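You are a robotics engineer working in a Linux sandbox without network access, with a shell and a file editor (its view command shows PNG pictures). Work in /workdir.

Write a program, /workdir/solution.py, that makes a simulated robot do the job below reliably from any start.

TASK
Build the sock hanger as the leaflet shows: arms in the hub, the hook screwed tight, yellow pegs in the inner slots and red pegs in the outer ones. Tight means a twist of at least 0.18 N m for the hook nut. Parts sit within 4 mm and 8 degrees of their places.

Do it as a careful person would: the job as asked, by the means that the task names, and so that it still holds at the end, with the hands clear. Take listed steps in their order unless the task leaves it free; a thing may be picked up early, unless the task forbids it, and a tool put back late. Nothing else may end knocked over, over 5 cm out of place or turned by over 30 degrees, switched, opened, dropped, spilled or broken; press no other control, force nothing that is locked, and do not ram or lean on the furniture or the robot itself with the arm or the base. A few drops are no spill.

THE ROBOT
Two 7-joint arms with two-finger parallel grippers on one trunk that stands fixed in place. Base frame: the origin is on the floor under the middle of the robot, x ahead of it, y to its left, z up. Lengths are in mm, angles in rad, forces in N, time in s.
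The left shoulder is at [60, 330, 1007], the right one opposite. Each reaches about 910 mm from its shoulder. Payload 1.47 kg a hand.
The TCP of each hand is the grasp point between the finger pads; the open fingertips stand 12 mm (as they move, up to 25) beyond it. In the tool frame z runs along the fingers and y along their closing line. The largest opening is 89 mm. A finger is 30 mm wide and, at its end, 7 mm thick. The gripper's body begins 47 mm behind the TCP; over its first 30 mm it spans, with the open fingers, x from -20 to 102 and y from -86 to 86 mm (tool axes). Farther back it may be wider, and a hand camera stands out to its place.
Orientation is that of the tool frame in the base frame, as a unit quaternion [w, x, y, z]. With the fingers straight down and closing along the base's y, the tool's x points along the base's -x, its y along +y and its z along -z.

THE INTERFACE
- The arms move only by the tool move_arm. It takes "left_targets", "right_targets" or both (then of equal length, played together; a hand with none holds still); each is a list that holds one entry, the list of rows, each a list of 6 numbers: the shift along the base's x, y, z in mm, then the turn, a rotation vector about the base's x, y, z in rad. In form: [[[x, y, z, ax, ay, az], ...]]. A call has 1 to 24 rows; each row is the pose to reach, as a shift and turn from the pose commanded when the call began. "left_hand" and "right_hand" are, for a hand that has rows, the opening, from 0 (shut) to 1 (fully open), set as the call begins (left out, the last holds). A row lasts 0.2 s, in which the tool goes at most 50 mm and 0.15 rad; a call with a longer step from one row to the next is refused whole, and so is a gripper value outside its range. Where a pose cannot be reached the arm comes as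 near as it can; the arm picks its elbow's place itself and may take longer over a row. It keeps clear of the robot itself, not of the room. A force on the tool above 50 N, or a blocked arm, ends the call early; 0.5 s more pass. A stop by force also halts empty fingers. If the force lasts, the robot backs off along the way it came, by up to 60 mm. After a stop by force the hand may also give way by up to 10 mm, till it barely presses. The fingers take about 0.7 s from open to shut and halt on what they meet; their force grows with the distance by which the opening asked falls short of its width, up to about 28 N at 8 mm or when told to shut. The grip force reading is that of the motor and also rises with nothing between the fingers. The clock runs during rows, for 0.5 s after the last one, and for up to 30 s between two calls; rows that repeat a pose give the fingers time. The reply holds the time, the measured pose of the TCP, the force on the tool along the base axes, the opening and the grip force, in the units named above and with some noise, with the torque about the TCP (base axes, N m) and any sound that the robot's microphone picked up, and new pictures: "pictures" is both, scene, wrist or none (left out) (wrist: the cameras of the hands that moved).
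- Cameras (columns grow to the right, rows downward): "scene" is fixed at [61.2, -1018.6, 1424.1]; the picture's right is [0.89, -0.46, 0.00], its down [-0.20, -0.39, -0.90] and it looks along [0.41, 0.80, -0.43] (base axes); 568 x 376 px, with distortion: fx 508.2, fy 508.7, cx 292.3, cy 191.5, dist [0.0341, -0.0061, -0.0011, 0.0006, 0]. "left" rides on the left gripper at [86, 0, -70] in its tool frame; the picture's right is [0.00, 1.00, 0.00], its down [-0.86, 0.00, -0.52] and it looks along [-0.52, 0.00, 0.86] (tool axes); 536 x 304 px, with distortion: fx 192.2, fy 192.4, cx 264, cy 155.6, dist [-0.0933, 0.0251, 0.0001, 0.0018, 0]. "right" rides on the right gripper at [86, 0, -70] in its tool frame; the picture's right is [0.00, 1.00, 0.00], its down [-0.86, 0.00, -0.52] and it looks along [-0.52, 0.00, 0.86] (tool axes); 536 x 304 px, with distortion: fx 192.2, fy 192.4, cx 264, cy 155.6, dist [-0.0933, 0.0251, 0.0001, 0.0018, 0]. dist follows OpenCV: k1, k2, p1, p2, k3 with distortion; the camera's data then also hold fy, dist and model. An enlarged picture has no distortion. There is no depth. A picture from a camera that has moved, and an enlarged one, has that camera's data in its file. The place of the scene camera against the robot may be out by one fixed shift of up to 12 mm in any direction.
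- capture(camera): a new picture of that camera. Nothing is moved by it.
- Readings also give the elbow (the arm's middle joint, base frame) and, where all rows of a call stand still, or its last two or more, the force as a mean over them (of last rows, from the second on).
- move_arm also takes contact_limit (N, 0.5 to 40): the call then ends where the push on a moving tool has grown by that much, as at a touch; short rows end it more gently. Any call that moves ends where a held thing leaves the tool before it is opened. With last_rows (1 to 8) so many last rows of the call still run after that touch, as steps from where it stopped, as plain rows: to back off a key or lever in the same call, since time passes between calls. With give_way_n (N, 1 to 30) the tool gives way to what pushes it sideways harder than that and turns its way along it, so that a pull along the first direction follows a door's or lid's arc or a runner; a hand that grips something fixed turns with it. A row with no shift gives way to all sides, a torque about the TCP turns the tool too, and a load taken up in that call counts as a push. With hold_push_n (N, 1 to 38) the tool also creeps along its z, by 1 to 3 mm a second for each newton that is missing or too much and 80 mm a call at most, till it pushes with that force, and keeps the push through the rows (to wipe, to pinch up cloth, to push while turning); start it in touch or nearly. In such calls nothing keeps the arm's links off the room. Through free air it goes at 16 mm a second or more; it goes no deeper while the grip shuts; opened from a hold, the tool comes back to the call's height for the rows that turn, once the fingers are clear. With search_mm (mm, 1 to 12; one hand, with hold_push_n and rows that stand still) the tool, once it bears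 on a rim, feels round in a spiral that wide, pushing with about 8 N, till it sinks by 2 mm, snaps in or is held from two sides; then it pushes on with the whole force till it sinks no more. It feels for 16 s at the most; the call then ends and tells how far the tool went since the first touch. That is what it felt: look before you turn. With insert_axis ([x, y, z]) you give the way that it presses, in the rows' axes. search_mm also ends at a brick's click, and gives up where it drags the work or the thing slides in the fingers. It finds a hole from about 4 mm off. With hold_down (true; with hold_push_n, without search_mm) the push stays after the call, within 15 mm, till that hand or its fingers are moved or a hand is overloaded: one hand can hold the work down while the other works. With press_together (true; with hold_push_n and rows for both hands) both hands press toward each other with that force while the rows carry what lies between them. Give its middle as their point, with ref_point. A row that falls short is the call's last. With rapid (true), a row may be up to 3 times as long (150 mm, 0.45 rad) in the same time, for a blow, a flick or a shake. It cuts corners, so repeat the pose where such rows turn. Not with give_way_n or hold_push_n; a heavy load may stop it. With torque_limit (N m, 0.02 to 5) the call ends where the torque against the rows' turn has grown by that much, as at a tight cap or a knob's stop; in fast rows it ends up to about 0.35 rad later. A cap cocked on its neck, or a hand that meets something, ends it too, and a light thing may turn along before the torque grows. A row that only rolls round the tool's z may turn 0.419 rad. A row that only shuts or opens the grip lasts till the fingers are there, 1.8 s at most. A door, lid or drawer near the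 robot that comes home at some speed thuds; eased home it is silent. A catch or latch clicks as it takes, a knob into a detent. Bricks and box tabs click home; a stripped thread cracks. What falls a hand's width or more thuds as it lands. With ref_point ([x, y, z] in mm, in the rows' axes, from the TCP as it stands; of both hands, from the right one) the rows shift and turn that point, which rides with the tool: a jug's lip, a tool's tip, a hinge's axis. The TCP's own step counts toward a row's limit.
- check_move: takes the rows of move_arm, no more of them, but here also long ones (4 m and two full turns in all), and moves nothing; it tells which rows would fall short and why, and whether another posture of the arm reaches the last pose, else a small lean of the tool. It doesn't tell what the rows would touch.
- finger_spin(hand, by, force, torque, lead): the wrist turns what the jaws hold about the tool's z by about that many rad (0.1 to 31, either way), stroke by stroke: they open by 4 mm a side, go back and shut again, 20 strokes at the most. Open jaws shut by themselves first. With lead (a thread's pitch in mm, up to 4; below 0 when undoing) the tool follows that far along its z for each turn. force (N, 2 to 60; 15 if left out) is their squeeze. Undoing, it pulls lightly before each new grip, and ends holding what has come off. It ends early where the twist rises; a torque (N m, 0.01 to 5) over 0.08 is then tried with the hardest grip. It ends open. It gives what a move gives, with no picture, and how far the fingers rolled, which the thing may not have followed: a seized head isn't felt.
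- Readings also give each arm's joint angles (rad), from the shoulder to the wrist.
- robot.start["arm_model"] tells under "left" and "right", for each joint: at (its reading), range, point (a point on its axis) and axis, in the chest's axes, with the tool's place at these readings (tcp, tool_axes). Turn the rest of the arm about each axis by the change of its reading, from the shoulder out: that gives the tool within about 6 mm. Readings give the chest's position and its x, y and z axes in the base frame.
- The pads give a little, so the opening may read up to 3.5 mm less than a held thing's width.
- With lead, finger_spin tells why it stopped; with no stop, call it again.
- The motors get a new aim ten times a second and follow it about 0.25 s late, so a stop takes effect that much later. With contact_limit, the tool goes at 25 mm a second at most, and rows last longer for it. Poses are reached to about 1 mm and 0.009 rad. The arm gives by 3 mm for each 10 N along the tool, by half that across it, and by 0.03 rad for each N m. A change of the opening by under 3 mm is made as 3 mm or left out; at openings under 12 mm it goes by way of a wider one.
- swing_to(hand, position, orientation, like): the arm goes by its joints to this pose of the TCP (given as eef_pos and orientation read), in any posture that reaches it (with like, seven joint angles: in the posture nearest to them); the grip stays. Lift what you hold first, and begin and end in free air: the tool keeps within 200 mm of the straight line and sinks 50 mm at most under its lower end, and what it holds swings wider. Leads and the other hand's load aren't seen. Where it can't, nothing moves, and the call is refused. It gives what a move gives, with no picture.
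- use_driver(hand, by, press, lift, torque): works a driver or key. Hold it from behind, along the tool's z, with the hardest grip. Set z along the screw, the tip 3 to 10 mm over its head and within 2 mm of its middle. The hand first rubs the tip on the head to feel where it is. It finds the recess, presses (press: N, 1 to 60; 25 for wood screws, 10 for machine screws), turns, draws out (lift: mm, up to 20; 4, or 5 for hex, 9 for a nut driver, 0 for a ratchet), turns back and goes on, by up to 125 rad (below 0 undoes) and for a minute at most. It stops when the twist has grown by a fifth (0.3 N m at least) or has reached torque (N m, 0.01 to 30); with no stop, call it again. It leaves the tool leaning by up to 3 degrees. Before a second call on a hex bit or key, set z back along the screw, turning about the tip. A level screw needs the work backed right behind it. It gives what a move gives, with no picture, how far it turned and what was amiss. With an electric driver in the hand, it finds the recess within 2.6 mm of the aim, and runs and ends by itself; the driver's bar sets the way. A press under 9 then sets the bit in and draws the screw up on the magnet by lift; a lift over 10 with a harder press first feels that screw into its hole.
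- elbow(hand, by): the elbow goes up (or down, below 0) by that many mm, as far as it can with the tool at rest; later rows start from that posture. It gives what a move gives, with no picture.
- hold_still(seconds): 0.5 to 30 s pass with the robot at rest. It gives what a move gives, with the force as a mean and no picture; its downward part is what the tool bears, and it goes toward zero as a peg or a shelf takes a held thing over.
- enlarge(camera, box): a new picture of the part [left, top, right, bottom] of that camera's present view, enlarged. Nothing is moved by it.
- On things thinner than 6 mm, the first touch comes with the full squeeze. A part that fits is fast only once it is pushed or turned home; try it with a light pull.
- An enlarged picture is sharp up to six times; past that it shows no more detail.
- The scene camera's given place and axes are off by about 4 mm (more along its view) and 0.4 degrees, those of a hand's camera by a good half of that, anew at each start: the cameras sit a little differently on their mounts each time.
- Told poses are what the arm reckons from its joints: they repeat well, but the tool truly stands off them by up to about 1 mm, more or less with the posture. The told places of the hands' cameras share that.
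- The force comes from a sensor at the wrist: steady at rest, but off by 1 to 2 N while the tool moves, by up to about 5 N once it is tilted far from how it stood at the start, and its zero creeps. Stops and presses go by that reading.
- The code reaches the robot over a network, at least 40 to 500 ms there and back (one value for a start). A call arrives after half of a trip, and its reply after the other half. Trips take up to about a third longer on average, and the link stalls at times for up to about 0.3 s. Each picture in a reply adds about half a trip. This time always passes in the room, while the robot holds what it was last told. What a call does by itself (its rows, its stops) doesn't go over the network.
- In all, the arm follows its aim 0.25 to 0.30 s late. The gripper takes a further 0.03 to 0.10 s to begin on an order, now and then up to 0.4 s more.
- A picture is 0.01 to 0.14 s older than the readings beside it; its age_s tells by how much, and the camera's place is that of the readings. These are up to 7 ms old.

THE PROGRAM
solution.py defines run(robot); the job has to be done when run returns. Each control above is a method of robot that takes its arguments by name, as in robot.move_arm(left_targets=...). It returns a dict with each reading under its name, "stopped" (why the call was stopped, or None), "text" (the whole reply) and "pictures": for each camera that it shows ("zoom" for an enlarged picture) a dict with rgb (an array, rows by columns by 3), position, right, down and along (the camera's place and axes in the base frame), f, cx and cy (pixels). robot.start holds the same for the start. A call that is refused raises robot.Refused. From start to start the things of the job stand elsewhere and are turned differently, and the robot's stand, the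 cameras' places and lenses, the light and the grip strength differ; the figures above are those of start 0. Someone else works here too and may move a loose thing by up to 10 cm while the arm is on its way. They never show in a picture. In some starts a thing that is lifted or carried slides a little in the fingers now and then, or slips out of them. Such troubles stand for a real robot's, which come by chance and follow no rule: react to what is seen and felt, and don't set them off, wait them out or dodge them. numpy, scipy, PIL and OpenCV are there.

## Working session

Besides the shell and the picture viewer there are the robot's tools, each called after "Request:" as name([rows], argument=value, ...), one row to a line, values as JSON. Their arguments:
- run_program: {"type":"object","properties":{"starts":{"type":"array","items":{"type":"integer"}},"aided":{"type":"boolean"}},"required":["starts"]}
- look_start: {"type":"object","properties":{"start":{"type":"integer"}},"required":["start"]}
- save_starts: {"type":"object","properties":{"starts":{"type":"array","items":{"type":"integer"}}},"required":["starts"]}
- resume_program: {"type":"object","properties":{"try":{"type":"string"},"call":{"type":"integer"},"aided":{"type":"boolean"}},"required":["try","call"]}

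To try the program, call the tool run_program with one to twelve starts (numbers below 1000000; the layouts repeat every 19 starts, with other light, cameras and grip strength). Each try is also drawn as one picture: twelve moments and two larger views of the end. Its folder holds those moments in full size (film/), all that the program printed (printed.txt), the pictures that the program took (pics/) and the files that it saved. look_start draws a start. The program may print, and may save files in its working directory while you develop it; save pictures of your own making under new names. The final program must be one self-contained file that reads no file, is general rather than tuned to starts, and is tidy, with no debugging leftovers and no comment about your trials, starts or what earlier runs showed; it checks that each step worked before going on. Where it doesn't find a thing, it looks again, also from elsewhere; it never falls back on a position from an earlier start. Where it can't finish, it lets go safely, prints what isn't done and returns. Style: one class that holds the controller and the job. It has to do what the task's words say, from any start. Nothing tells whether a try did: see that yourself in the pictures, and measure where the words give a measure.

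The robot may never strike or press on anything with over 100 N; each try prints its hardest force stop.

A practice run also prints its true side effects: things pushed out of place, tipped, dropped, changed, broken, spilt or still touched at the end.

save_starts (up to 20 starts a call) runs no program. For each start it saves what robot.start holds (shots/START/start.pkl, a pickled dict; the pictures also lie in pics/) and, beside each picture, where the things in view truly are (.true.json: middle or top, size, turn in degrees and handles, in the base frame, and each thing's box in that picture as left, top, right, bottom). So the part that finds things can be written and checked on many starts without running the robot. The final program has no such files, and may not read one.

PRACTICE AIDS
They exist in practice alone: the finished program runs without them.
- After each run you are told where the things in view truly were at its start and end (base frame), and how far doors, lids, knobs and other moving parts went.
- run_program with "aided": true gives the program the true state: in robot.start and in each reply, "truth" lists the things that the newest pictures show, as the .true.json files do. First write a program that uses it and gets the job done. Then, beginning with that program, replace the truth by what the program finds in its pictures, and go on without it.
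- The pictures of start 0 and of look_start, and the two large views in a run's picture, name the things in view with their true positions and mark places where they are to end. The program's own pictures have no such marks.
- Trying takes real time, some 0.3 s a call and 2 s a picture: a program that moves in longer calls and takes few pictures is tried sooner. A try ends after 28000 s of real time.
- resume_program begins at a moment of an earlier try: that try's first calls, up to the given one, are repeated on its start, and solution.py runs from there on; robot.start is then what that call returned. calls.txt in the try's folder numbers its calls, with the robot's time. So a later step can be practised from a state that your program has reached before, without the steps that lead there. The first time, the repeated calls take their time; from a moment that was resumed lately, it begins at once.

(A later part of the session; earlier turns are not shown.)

```bash
cd /workdir && ls && ls dev runs | head -80 && cat mk.sh && cat dev/p1_geometry.py
```

```text
dev
mk.sh
pics
runs
shots
solution.py
start0
dev:
data.py
dbg.py
dims.py
e1.py
e2.py
e3.py
e4.py
e5.py
fit0.py
kin.py
lib0.py
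mont.py
p1_geometry.py
p2_vision.py
p2b_search.py
p3_control.py
show.py
t_detect.py
truth.pkl

runs:
002_start1
003_start10
004_start0
005_start5
006_start5
007_start6
008_start0
009_start1
009_start19
009_start2
009_start3
009_start4
009_start5
009_start6
009_start7
009_start8
009_start9
010_start10
010_start11
010_start12
010_start13
010_start14
010_start15
010_start16
010_start17
010_start18
#!/bin/bash
cd /workdir; cat "$@" > solution.py
"""Builds the sock hanger: arms into the hub, hook nut screwed tight, yellow pegs, red pegs.

Every part is located by fitting its edge model to pictures from the hand cameras. Grasps, hand-overs
and paths are chosen with the arms' own kinematics and a clearance check. Poses are 4 x 4 matrices in
the base frame; lengths are in mm and angles in rad.
"""
from functools import lru_cache
from itertools import product
from types import SimpleNamespace as Record

import cv2
import numpy as np
from numpy.linalg import inv, norm
from scipy.spatial import ConvexHull
from scipy.spatial.transform import Rotation

HANDS = ("left", "right")
OTHER = {"left": "right", "right": "left"}
X, Y, Z = np.eye(3)
PI = np.pi
FULL_OPENING = 88.9
TABLE_HEIGHT = 740.0
BOARD = 8.0                                # thickness of the boards that the parts lie on
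HUB_HEIGHT = 104.0                         # from the table to the top of the hub's crown
ARM_SEAT = 12.55                           # from the hub's axis to the head of a seated arm
SLOTS = {"yellow": 59.5, "red": 103.5}     # from an arm's head to the slot for each colour
PEG_HEAD, PEG_LENGTH = 12.0, 72.0
STUD = 12.0                                # height of the threaded stud over the crown
BINS, SPAN = 12, 70                        # edge directions told apart; the widest slide, in pixels
RING = 58.1                                # from the nut's underside to the middle of its hook


# ---------------------------------------------------------------- poses

def shift(x=0.0, y=0.0, z=0.0):
    pose = np.eye(4)
    pose[:3, 3] = x, y, z
    return pose


def turn(x=0.0, y=0.0, z=0.0):
    pose = np.eye(4)
    pose[:3, :3] = Rotation.from_rotvec([x, y, z]).as_matrix()
    return pose


def frame(origin, x, y, z):
    pose = shift(*origin)
    pose[:3, :3] = Rotation.from_matrix(np.column_stack([x, y, z])).as_matrix()
    return pose


def nudge(step):
    return shift(*step[:3]) @ turn(*step[3:])


def apply(pose, points):
    return np.asarray(points, float) @ pose[:3, :3].T + pose[:3, 3]


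def unit(v):
    return v / (norm(v, axis=-1, keepdims=True) + 1e-12)


def between(a, b):
    """The shift and the rotation vector, in base axes, that lead from pose a to pose b."""
    return np.r_[b[:3, 3] - a[:3, 3], Rotation.from_matrix(b[:3, :3] @ a[:3, :3].T).as_rotvec()]


def advance(pose, step):
    moved = turn(*step[3:]) @ pose
    moved[:3, 3] = pose[:3, 3] + step[:3]
    return moved


def apart(a, b):
    step = between(a, b)
    return norm(step[:3]), norm(step[3:])


def about(point, rotation):
    return shift(*point) @ rotation @ shift(*-np.asarray(point, float))


def heading(v):
    return np.arctan2(v[1], v[0])


def wrap(angle, period=2 * PI):
    return (angle + period / 2) % period - period / 2


def upright(yaw, lean=0.0):
    """Tool pointing down with its camera towards yaw; lean swings the fingers towards the camera."""
    return turn(z=yaw) @ turn(x=PI) @ turn(y=lean)


# ---------------------------------------------------------------- shapes

def box(x0, x1, y0, y1, z0, z1):
    return np.array(list(product((x0, x1), (y0, y1), (z0, z1))), float)


def drum(*rings, sides=16):
    """Corners of a convex body of revolution given as (radius, height) pairs."""
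    a = np.arange(sides) * 2 * PI / sides
    return np.vstack([np.c_[r * np.cos(a), r * np.sin(a), np.full(sides, z)] for r, z in rings])


def line(a, b, count, radius=0.0):
    """Edge samples as rows of point, tangent and radius; a radius marks the outline of a rod."""
    a, b = np.array(a, float), np.array(b, float)
    t = (np.arange(count)[:, None] + 0.75) / (count + 0.5)
    return np.c_[a + t * (b - a), np.tile(unit(b - a), (count, 1)), np.full(count, radius)]


def rod(a, b, count, radius):
    return np.vstack([line(a, b, count, radius), line(a, b, count, -radius)])


def circle(radius, z, count):
    a = np.arange(count) * 2 * PI / count
    flat = np.zeros(count)
    return np.c_[radius * np.cos(a), radius * np.sin(a), flat + z, -np.sin(a), np.cos(a), flat, flat]


def outline(corners, z, counts):
    ends = zip(corners, corners[1:] + corners[:1], counts)
    return np.vstack([line((*a, z), (*b, z), n) for a, b, n in ends])


def rectangle(x0, x1, half, z, counts):
    return outline([(x0, half), (x1, half), (x1, -half), (x0, -half)], z, counts * 2)


def moved_edges(pose, edges):
    return np.c_[apply(pose, edges[:, :3]), edges[:, 3:6] @ pose[:3, :3].T, edges[:, 6]]


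def skin_of(bodies, spacing):
    """Points that cover the surfaces of convex bodies."""
    points = []
    for corners in bodies:
        for triangle in corners[ConvexHull(corners).simplices]:
            n = int(norm(triangle - np.roll(triangle, 1, 0), axis=1).max() / spacing * 1.5) + 1
            weights = [(i, j, n - i - j) for i in range(n + 1) for j in range(n + 1 - i)]
            points.append(np.array(weights) / n @ triangle)
    points = np.vstack(points)
    first = np.unique(np.round(points / spacing), axis=0, return_index=True)[1]
    return np.vstack([points[first], *[corners for corners in bodies if len(corners) <= 16]])


def shape(bodies, edges=(), spacing=8.0):
    """A rigid thing: convex bodies for clearance and occlusion, edges for fitting."""
    planes = [np.unique(ConvexHull(corners).equations.round(5), axis=0) for corners in bodies]
    corners = np.vstack(bodies)
    centre = (corners.min(0) + corners.max(0)) / 2
    return Record(bodies=bodies, planes=np.vstack(planes), corners=corners, centre=centre,
                  starts=np.cumsum([0] + [len(p) for p in planes[:-1]]),
                  radius=norm(corners - centre, axis=1).max(), skin=skin_of(bodies, spacing),
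                  edges=np.vstack(edges) if len(edges) else None)


def hub_shape():
    """Origin in the middle of the crown's top, a T-slot on each of the x and y axes."""
    bodies = [box(-12.2, 12.2, -12.2, 12.2, -20, 0), drum((32, -24), (32, -20), sides=24), drum((4, 0), (4, STUD)),
              drum((15, -99), (15, -24)), drum((50, -HUB_HEIGHT), (50, -98.6), sides=24)]
    edges = [circle(32, -19.7, 48), circle(49.9, -98.6, 72)]
    for k in range(4):
        pose = turn(z=k * PI / 2)
        parts = [line((12.2, -8.45, 0), (12.2, 8.45, 0), 5)]
        for s in (1, -1):
            wall = [(12.2, 8.45 * s), (20.9, 8.45 * s), (20.9, 4.5 * s), (27.95, 4.5 * s), (27.95, 12.15 * s),
                    (12.2, 12.15 * s)]
            parts += [outline(wall, 0, [3, 2, 3, 3, 5])] + [line((*c, 0), (*c, -20), 3) for c in wall[2:5]]
            bodies += [apply(pose, box(11, 28, 8.45 * s, 12.2 * s, -20, 0)),
                       apply(pose, box(20.9, 28, 4.5 * s, 12.2 * s, -20, 0))]
        edges.append(moved_edges(pose, np.vstack(parts)))
    return shape(bodies, edges)


def arm_shape():
    """Origin on the top face at the end of the T-head, x towards the tip."""
    half = [(0, 7.9), (7.8, 7.9), (7.8, 3.95), (21.65, 3.95), (21.65, 10.95), (121.35, 10.95)]
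    edges = [outline(half + [(x, -y) for x, y in half[::-1]], 0, [3, 2, 4, 3, 20, 6, 20, 3, 4, 2, 3, 5]),
             rectangle(21.65, 121.35, 10.95, -11.8, [20, 6])]
    for s in (1, -1):
        edges += [line((x, 10.95 * s, 0), (x, 10.95 * s, -11.8), 3) for x in (21.65, 121.35)]
        edges += [line((x, 7.9 * s, 0), (x, 7.9 * s, -17.3), 4) for x in (0, 7.8)]
        edges += [line((9, 2.3 * s, -19.8), (23, 2.3 * s, -19.8), 4), line((2, 6.2 * s, -19.8), (6, 6.2 * s, -19.8), 2)]
    edges += [rectangle(x - 9.15, x + 9.15, 6.28, z, [5, 4]) for x in SLOTS.values() for z in (0, -11.8)]
    bodies = [np.vstack([box(0, 7.8, -7.9, 7.9, -17.5, 0), box(1.7, 6.1, -6.2, 6.2, -19.9, -19)]),
              np.vstack([box(7, 25.3, -3.95, 3.95, -17.5, 0), box(7, 23.6, -2.3, 2.3, -19.9, -19)]),
              box(21.65, 121.35, 6.28, 10.95, -11.8, 0), box(21.65, 121.35, -10.95, -6.28, -11.8, 0)]
    bodies += [box(a, b, -10.95, 10.95, -11.8, 0) for a, b in ((21.65, 50.35), (68.65, 94.35), (112.65, 121.35))]
    return shape(bodies, edges)


def peg_shape():
    """Origin in the middle of the head's top, x along the head, the legs towards -z."""
    legs = [(8.2, -14.5), (8.1, -24), (6.3, -44), (6.1, -63), (4.1, -PEG_LENGTH)]
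    edges = [rectangle(-12, 12, 8, -1.2, [7, 5]), rectangle(-12, 12, 8, -PEG_HEAD, [7, 5]),
             rectangle(-4.1, 4.1, 5.3, -PEG_LENGTH, [3, 4])]
    for s, t in product((1, -1), repeat=2):
        edges.append(line((12 * s, 8 * t, -1.2), (12 * s, 8 * t, -PEG_HEAD), 3))
        edges += [line((a[0] * s, 5.3 * t, a[1]), (b[0] * s, 5.3 * t, b[1]), n)
                  for a, b, n in zip(legs, legs[1:], (3, 5, 5, 3))]
    rings = [box(-x, x, -5.3, 5.3, z, z) for x, z in legs]
    bodies = [np.vstack([box(-12, 12, -8, 8, -PEG_HEAD, -1.2), box(-10.8, 10.8, -6.8, 6.8, -1, 0)]),
              np.vstack(rings[:3]), np.vstack(rings[2:])]
    return shape(bodies, edges, 6.0)


def nut_shape():
    """Origin in the middle of the disc's underside, z up the hook, which bulges towards +x."""
    path = [(0, 0, 18.7), (0, 0, 29.6)]
    path += [(21.05 * np.cos(a), 0, RING + 21.05 * np.sin(a)) for a in np.linspace(-0.59, 3.6, 11)]
    edges = [circle(26, 0, 40), circle(26, 11.9, 40), circle(5.4, 0, 10), rod((0, 0, 1), (0, 0, 11), 4, 27.3)]
    edges += [rod(a, b, n, 4) for a, b, n in zip(path, path[1:], [4, 7] + [2] * 10)]
    bodies = [drum((26, 0), (26, 11.9), (7.7, 18.7), sides=24)]
    for a, b in zip(np.array(path), np.array(path[1:])):
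        along = unit(b - a)
        bodies.append(apply(frame(a, Y, np.cross(along, Y), along), drum((4, 0), (4, norm(b - a)), sides=6)))
    return shape(bodies, edges)


def leaflet_shape():
    """Origin in the middle of the front lower edge, x to the back."""
    edges = [line((0, -209, 6), (0, 209, 6), 40)] + [line((0, y, 6), (48, y, 90), 16) for y in (-209, 209)]
    bodies = [np.vstack([box(0, 193, -210, 210, 0, 6), box(147, 153, -210, 210, 268, 268)])]
    return shape(bodies, edges, 80.0)


def joined(members):
    """One shape out of (pose, shape) pairs."""
    return shape([apply(pose, corners) for pose, body in members for corners in body.bodies],
                 [moved_edges(pose, body.edges) for pose, body in members], 40.0)


def fingertip(opening):
    """How far the fingertips stand beyond the TCP."""
    return np.sqrt(55.0 ** 2 - (opening / 2 - 9) ** 2) - 30


@lru_cache(maxsize=None)
def gripper_shape(opening):
    tip, y = fingertip(opening), opening / 2
    knuckle = 49 + 0.42 * opening, -32 - 0.36 * opening
    bodies = [np.vstack([box(-20, 20, -42, 42, -49, -48), box(-27, 27, -52, 52, -90, -62),
                         box(-38, 38, -40, 40, -150, -140)]),
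              box(-55, -27, -14, 14, -130, -76), box(70, 105, -15, 15, -97, -48),
              np.vstack([box(35, 36, -6, 6, -122, -106), box(79, 80, -6, 6, -92, -76)])]
    for s in (1, -1):
        link = [(y, tip - 44), (y + 13, tip - 36), knuckle, (knuckle[0], knuckle[1] - 10), (50, -82), (15, -52)]
        bodies += [np.vstack([box(-15.5, 15.5, s * y, s * (y + 6.5), tip - 45, tip - 3.5),
                              box(-12, 12, s * y, s * (y + 6), tip - 1, tip)]),
                   box(-9, 9, s * (y + 6), s * (y + 13), tip - 45, tip - 9),
                   np.array([(x, s * a, b) for a, b in link for x in (-15, 15)])]
    hand = shape(bodies, spacing=13.0)
    hand.blinds = shape(bodies[:1] + bodies[4:], spacing=100.0)
    hand.skin = np.vstack([hand.skin, skin_of([bodies[4], bodies[7]], 6.0)])
    return hand


def distance(body, points):
    """A lower bound of each point's distance from a shape, in the shape's frame; negative inside."""
    heights = points @ body.planes[:, :3].T + body.planes[:, 3]
    return np.maximum.reduceat(heights, body.starts, axis=1).min(1)


def hidden(body, points, eye, margin):
    """Which points the shape, grown by the margin, hides from the eye; all in the shape's frame."""
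    normals = body.planes[:, :3].T
    rate = (eye - points) @ normals
    rate[np.abs(rate) < 1e-9] = 1e-9
    t = (margin - body.planes[:, 3] - points @ normals) / rate
    enter = np.maximum.reduceat(np.where(rate < 0, t, 0), body.starts, axis=1)
    leave = np.minimum.reduceat(np.where(rate > 0, t, 1), body.starts, axis=1)
    return (np.maximum(enter, 0) < np.minimum(leave, 1)).any(1)


HUB, ARM, PEG, NUT, LEAFLET = hub_shape(), arm_shape(), peg_shape(), nut_shape(), leaflet_shape()
RACK = shape([box(-28, 28, -13, 13, -PEG_LENGTH, -43)])    # the piece of rack round a peg, in the peg's frame
```

```bash
cd /workdir && cat dev/p2_vision.py dev/p2b_search.py
```

```text
# ---------------------------------------------------------------- pictures

def camera_pose(picture):
    return frame(picture["position"], picture["right"], picture["down"], picture["along"])


def make_view(rgb, f, middle, camera, blinds):
    """A distortion-free picture with its camera's pose and the (pose, shape) pairs that block it."""
    image = cv2.GaussianBlur(np.sqrt(rgb), (0, 0), 0.7)
    grain = np.median(norm(np.diff(image, axis=1), axis=2))
    return Record(rgb=rgb, image=image, threshold=max(0.011, 1.5 * grain), camera=camera, blinds=blinds,
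                  f=f, middle=np.array(middle), size=np.array(rgb.shape[1::-1]), maps={})


def reduced(view, point):
    """The view at about a pixel for each mm at the point."""
    scale = min(1.0, 1.1 * norm(point - view.camera[:3, 3]) / view.f)
    rgb = cv2.resize(view.rgb, None, fx=scale, fy=scale, interpolation=cv2.INTER_AREA)
    return make_view(rgb, view.f * scale, (view.middle + 0.5) * scale - 0.5, view.camera, view.blinds)


def project(view, points):
    local = (points - view.camera[:3, 3]) @ view.camera[:3, :3]
    return view.middle + view.f * local[..., :2] / np.maximum(local[..., 2:], 1.0)


def inside(view, pixels, border):
    return ((pixels >= border) & (pixels <= view.size - 1 - border)).all(-1)


def sample(image, pixels):
    pixels = pixels.astype(np.float32)
    return cv2.remap(image, pixels[..., 0], pixels[..., 1], cv2.INTER_LINEAR, borderMode=cv2.BORDER_REPLICATE)


def unblocked(view, points):
    """Which points lie behind none of the view's blinds."""
    eye, clear = view.camera[:3, 3], np.ones(len(points), bool)
    rays = unit(points - eye)
    for place, blind in view.blinds:
        near = clear & (norm(np.cross(rays, apply(place, blind.centre) - eye), axis=1) < blind.radius + 2)
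        if near.any():
            back = inv(place)
            clear[near] = ~hidden(blind, apply(back, points[near]), apply(back, eye), 0.8)
    return clear


def visible_edges(view, body, pose, border=3):
    """The edge samples that the view shows: their points in the body's frame, pixels and normals."""
    local_eye = apply(inv(pose), view.camera[:3, 3])
    points, tangents, radii = np.split(body.edges, [3, 6], axis=1)
    rays = unit(points - local_eye)
    across = np.cross(tangents, rays)
    points = points + unit(across) * radii
    world = apply(pose, points)
    pixels = project(view, world)
    along = unit(project(view, apply(pose, points + tangents)) - pixels)
    shown = inside(view, pixels, border) & (norm(across, axis=1) > 0.25) & ~hidden(body, points, local_eye, -0.25)
    shown[shown] = unblocked(view, world[shown])
    return points[shown], pixels[shown], np.c_[along[:, 1], -along[:, 0]][shown]


def find_edges(view, pixels, normals, window):
    """The offset along each normal to the likeliest edge within the window, and whether there is one."""
    offsets = np.arange(-window - 1, window + 1.1, 0.5)
    lines = pixels[:, None] + offsets[:, None] * normals[:, None]
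    side = np.c_[-normals[:, 1], normals[:, 0]][:, None]
    profile = sum(sample(view.image, lines + k * side) for k in (-1.5, 0, 1.5)) / 3
    slope = norm(profile[:, 2:] - profile[:, :-2], axis=2)
    before, here, after, offsets = slope[:, :-2], slope[:, 1:-1], slope[:, 2:], offsets[2:-2]
    peaks = (here >= before) & (here > after) & (here > view.threshold)
    merit = peaks * np.sqrt(here) * np.exp(-(offsets / (0.85 * window)) ** 2)
    best = np.arange(len(pixels)), merit.argmax(1)
    bend = np.minimum(before[best] - 2 * here[best] + after[best], -1e-9)
    return offsets[best[1]] + np.clip(0.25 * (before[best] - after[best]) / bend, -0.5, 0.5), merit[best] > 0


def match_edges(view, body, pose, window):
    points, pixels, normals = visible_edges(view, body, pose)
    if not len(points):
        return points, pixels, normals, 0
    offsets, found = find_edges(view, pixels, normals, window)
    return points[found], (pixels + offsets[:, None] * normals)[found], normals[found], len(points)


def edge_errors(view, pose, points, targets, normals):
    """Pixel errors with their derivatives by a nudge of the body and by a nudge of the camera."""
    relative = inv(view.camera) @ pose
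    local = apply(relative, points)
    flat = local[:, :2] / local[:, 2:]
    errors = ((view.middle + view.f * flat - targets) * normals).sum(1)
    slope = np.c_[normals, -(normals * flat).sum(1)] * view.f / local[:, 2:]
    own = slope @ relative[:3, :3]
    return errors, np.c_[own, np.cross(points, own)], -np.c_[slope, np.cross(local, slope)]


def fit(body, pose, views, windows, spread, pivot=None, trim=None):
    """Moves a pose until the body's edges lie on those of the views.

    spread is the expected error of the pose along and about the axes of pivot, by default the base's axes
    at the body's centre. With trim, the like spread of the camera's mount, the views' cameras are corrected
    too. The result's score is the share of the visible samples that lie on an edge.
    """
    pivot = shift(*apply(pose, body.centre)) if pivot is None else pivot
    offset = inv(pivot) @ pose
    stiffness = 1 / np.square(np.r_[spread, trim if trim else [1e-6] * 6])
    gone = np.zeros(12)
    for window in windows:
        matches = [match_edges(view, body, pivot @ offset, window) for view in views]
        for _ in range(3):
            terms = [edge_errors(view, pivot, apply(offset, points), targets, normals)
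                     for view, (points, targets, normals, _) in zip(views, matches)]
            errors = np.concatenate([term[0] for term in terms])
            slopes = np.vstack([np.c_[term[1], term[2]] for term in terms])
            weighted = slopes.T / (max(0.5, window / 4) ** 2 + errors ** 2) / 4
            step = -np.linalg.solve(weighted @ slopes + np.diag(stiffness), weighted @ errors + stiffness * gone)
            gone += step
            pivot = pivot @ nudge(step[:6])
            for view in views if trim else ():
                view.camera = view.camera @ nudge(step[6:])
    count = sum(match[3] for match in matches)
    return Record(pose=pivot @ offset, count=count, score=np.exp(-errors ** 2).sum() / max(count, 25))


# ---------------------------------------------------------------- searching

def ramp(value, low, high):
    return np.clip((value - low) / (high - low), 0, 1)


def tint(rgb, colour):
    """How surely each pixel has the colour, whatever the brightness."""
    red, green, blue = np.moveaxis(rgb + 0.01, -1, 0)
    cool, pale, lit = green / red, blue / green, ramp(red + green, 0.1, 0.2)
    if colour == "teal":
        return lit * ramp(cool, 1.15, 1.7) * ramp(pale, 0.6, 0.72) * ramp(pale, 1.3, 1.15)
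    if colour == "red":
        return lit * ramp(cool, 0.56, 0.42)
    if colour == "yellow":
        return lit * ramp(pale, 0.52, 0.4) * ramp(cool, 0.52, 0.62) * ramp(cool, 1.3, 1.15)
    return lit * ramp(cool * pale, 0.48, 0.62) * ramp(cool, 1.35, 1.2) * ramp(pale, 1.35, 1.2)


def coloured(view, body, pose, colour):
    """The share of the body's visible surface that has the colour."""
    centres = np.array([corners.mean(0) for corners in body.bodies])
    world = apply(pose, np.vstack([centres, 0.5 * (centres[0] + body.bodies[0])]))
    pixels = project(view, world)
    pixels = pixels[inside(view, pixels, 1) & unblocked(view, world)]
    return tint(sample(view.rgb, pixels[None]), colour).mean() if len(pixels) else 1.0


def edge_maps(view, colour):
    """For each direction, how clearly a pixel lies at an edge of the colour that faces that way."""
    if colour not in view.maps:
        plain = colour == "white"
        image = view.image if plain else cv2.GaussianBlur(tint(view.rgb, colour), (0, 0), 0.7)
        dx, dy = (np.atleast_3d(cv2.Sobel(image, cv2.CV_32F, *order)) / 8 for order in ((1, 0), (0, 1)))
        doubled = np.square(dx + 1j * dy).sum(2)
        strength = np.sqrt(np.abs(doubled))
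        crest = np.maximum(strength - cv2.GaussianBlur(strength, (0, 0), 2), 0) ** 2
        crest /= crest + (0.12 * view.threshold if plain else 0.03) ** 2
        maps = []
        for k in range(BINS):
            aligned = np.maximum(np.cos(np.angle(doubled) - 2 * PI * k / BINS), 0) ** 3
            near = cv2.dilate((aligned * crest).astype(np.float32), np.ones((3, 3)))
            maps.append(cv2.GaussianBlur(near, (0, 0), 1) - 0.6 * cv2.GaussianBlur(near, (0, 0), 12))
        view.maps[colour] = np.pad(np.round(100 * np.array(maps)).astype(np.int8), [(0, 0)] + [(2 * SPAN,) * 2] * 2)
    return view.maps[colour]


def cast(view, pixel, point, normal):
    """Where a pixel's ray meets the plane through a point."""
    eye, ray = view.camera[:3, 3], view.camera[:3, :3] @ np.r_[(pixel - view.middle) / view.f, 1]
    return eye + ray * ((point - eye) @ normal) / (ray @ normal)


def slide(view, body, colour, pose, reach, normal=Z):
    """Slides a body's outline over the view, up to reach mm in a plane, to where it scores best."""
    centre = apply(pose, body.centre)
    span = int(min(reach * view.f / norm(centre - view.camera[:3, 3]) + 1, SPAN - 1))
    _, pixels, normals = visible_edges(view, body, pose, -span)
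    if len(pixels) < 12:
        return Record(pose=pose, score=0.0, count=len(pixels))
    bins = np.round(heading(normals.T) * BINS / PI).astype(int) % BINS
    columns, rows = (np.round(pixels).astype(int) + 2 * SPAN - span).T
    windows = np.lib.stride_tricks.sliding_window_view(edge_maps(view, colour), (2 * span + 1,) * 2, axis=(1, 2))
    sums = windows[bins, rows, columns].sum(0, dtype=np.int32)
    row, column = np.unravel_index(sums.argmax(), sums.shape)
    found = cast(view, project(view, centre) + (column - span, row - span), centre, normal)
    return Record(pose=shift(*(found - centre)) @ pose, score=sums.max() / 100 / (len(pixels) + 10), count=len(pixels))


def ranked(results):
    return sorted(results, key=lambda result: -result.score)


def locate(views, body, colour, guesses, reach, spread, pivot=None, tries=3):
    """The best fit to close views, starting from guessed poses that may be off by reach mm."""
    small = [reduced(view, apply(guesses[0], body.centre)) for view in views]
    normal = Z if pivot is None else pivot[:3, 2]
    results = []
    for rough in ranked(slide(small[0], body, colour, guess, reach, normal) for guess in guesses)[:tries]:
        pose = fit(body, rough.pose, small, (5, 3.5, 2.5, 2), spread, pivot).pose
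        results.append(fit(body, pose, views, (5, 3, 2, 2), spread, pivot))
        results[-1].score *= ramp(coloured(views[0], body, results[-1].pose, colour), 0.1, 0.45)
    return ranked(results)[0]


def resting(body, rotation, lift=BOARD / 2):
    """The pose of a turned body that lies over the origin."""
    centred = rotation @ shift(*-body.centre)
    return shift(z=lift - apply(centred, body.corners)[:, 2].min()) @ centred


def spun(poses, step, low=0, high=360):
    return [turn(z=np.radians(yaw)) @ pose for pose in poses for yaw in np.arange(low, high, step)]


def sightings(view, body, colour, rests, table, places):
    """Where a view from above seems to show a body in one of its rests: at its colour, or if white at the places."""
    def best_at(place, reach):
        return ranked(slide(view, body, colour, shift(*place[:2], table) @ rest, reach) for rest in rests)[0]

    if colour == "white":
        rough = ranked(best_at(place, 58) for place in places if abs(place[1] - view.camera[1, 3]) < view.cover)
        return [best_at(apply(result.pose, body.centre), 20) for result in rough[:3]]
    mask, found = tint(view.rgb, colour), []
    height = Z * (table + apply(rests[0], body.centre)[2])
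    for _ in range(25):
        _, peak, _, pixel = cv2.minMaxLoc(cv2.GaussianBlur(mask, (0, 0), 3))
        if peak < 0.6:
            break
        place = cast(view, np.array(pixel), height, Z)
        cv2.circle(mask, pixel, 10, 0, -1)
        if unblocked(view, place[None])[0]:
            found.append(best_at(place, body.radius))
            if found[-1].score > 0.3:
                hull = cv2.convexHull(project(view, apply(found[-1].pose, body.corners)).round().astype(np.int32))
                cv2.fillConvexPoly(mask, hull, 0)
                cv2.polylines(mask, [hull], True, 0, 5)
    return found


def search(views, body, colour, rests, table, places):
    """The sightings of all views, best first, each scored by all the views that show its place."""
    results = []
    for seen in (seen for view in views for seen in sightings(view, body, colour, rests, table, places)):
        centre = apply(seen.pose, body.centre)
        showing = [view for view in views if inside(view, project(view, centre), 18) and unblocked(view, centre[None])[0]]
        scores = [slide(view, body, colour, seen.pose, 5).score * (0.5 + coloured(view, body, seen.pose, colour) / 2)
                  for view in showing]
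        results.append(Record(pose=seen.pose, centre=centre, score=sum(scores) / (len(scores) + 0.2)))
    return ranked(results)


# ---------------------------------------------------------------- the parts

def pinches(point, closing, approach, width, depth, cost=0.0, leans=(0.0,), slack=18.0):
    """Grasps in a part's frame: the pads close on both sides of a point and reach depth beyond it."""
    grasps = []
    for side, lean in product((1, -1), leans):
        aside = 12 * np.sin(lean)
        level = frame(point, np.cross(side * closing, approach), side * closing, approach)
        pose = level @ shift(z=depth - (12 - abs(aside)) * abs(np.sin(lean))) @ turn(y=lean)
        grasps.append(Record(pose=pose @ shift(aside, 0, -fingertip(width)), width=width, opening=width + slack,
                             cost=cost + 2 * abs(lean)))
    return grasps


def arm_grasps():
    grasps = []
    for x in (38, 52, 81, 102):
        cost = abs(x - 50) / 30
        above = pinches((x, 0, 0), Y, -Z, 21.9, 10, cost, (0, 0.35, -0.35, 0.7, -0.7))
        for grasp in above:
            grasp.cost += 2.5 * (grasp.pose[0, 0] > 0)    # the camera should look down on the head
        grasps += above + pinches((x, 0, -11.8), Y, Z, 21.9, 8.5, 0.0, (0, 0.4, -0.4))
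        for s in (1, -1):
            grasps += pinches((max(x, 45), 11 * s, -5.9), Z, -s * Y, 11.8, 15, 0.0, (0, 0.4, -0.4))
    return grasps


def peg_grasps():
    grasps = pinches((0, 0, 0), Y, -Z, 16, 10, 0.0, (0, 0.3, -0.3, 0.6, -0.6))
    for s in (1, -1):
        grasps += pinches((0, 5.3 * s, -52), X, -s * Y, 12.5, 8.5, 0.0, (0, 0.4, -0.4))
        grasps += pinches((6.2 * s, 0, -52), Y, -s * X, 10.6, 9.5, 0.0, (0, 0.4, -0.4))
    return grasps


def nut_grasps():
    grasps = pinches((0, 0, RING), Y, -Z, 8, 19, slack=24)
    for s in (1, -1):
        grasps += pinches((0, 0, RING), Y, s * X, 8, 4, 1.0, (0, 0.4, -0.4), 24)
    for roll in np.arange(12) * PI / 6:
        across, inwards = turn(z=roll)[:3, :2].T
        grasps += pinches((0, 0, 2), across, inwards, 54, 12, 0.0, (0, 0.35, -0.35))
    return grasps


def stud_grasps():
    return [grasp for yaw in np.arange(6) * PI / 6 for grasp in pinches((0, 0, STUD), turn(z=yaw)[:3, 0], -Z, 8, 10.5)]


def peg_kind(colour):
    """A kind of part: its looks, how it usually rests and may have fallen, its grasps and its places in the hub."""
    lying = [resting(PEG, turn(x=PI / 2 + 0.04)), resting(PEG, turn(y=PI / 2 + 0.11))]
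    return Record(name=colour + " peg", shape=PEG, colour=colour, grasps=peg_grasps(), lift=PEG_LENGTH + 22,
                  rests=spun([resting(PEG, LEVEL, BOARD)], 12, 0, 180), falls=spun(lying, 10),
                  places=[seat @ shift(SLOTS[colour], 0, PEG_HEAD) for seat in SEATS], symmetry=spun([LEVEL], 180))


LEVEL = np.eye(4)
SEATS = spun([shift(ARM_SEAT)], 90)
ARMS = Record(name="arm", shape=ARM, colour="teal", grasps=arm_grasps(), lift=55.0,
              rests=spun([resting(ARM, turn(x=roll)) for roll in (0, PI / 2)], 6), falls=[], places=SEATS, symmetry=[LEVEL])
HOOK = Record(name="hook nut", shape=NUT, colour="white", grasps=nut_grasps(), lift=75.0,
              rests=spun([resting(NUT, turn(y=-PI / 2))]
                         + [resting(NUT, turn(y=-1.9) @ turn(z=s * PI / 2), 2) for s in (1, -1)], 9),
              falls=spun([resting(NUT, turn(y=PI / 2)), resting(NUT, LEVEL)], 12), places=[LEVEL], symmetry=spun([LEVEL], 30))
STEPS = [ARMS, HOOK, peg_kind("yellow"), peg_kind("red")]
```

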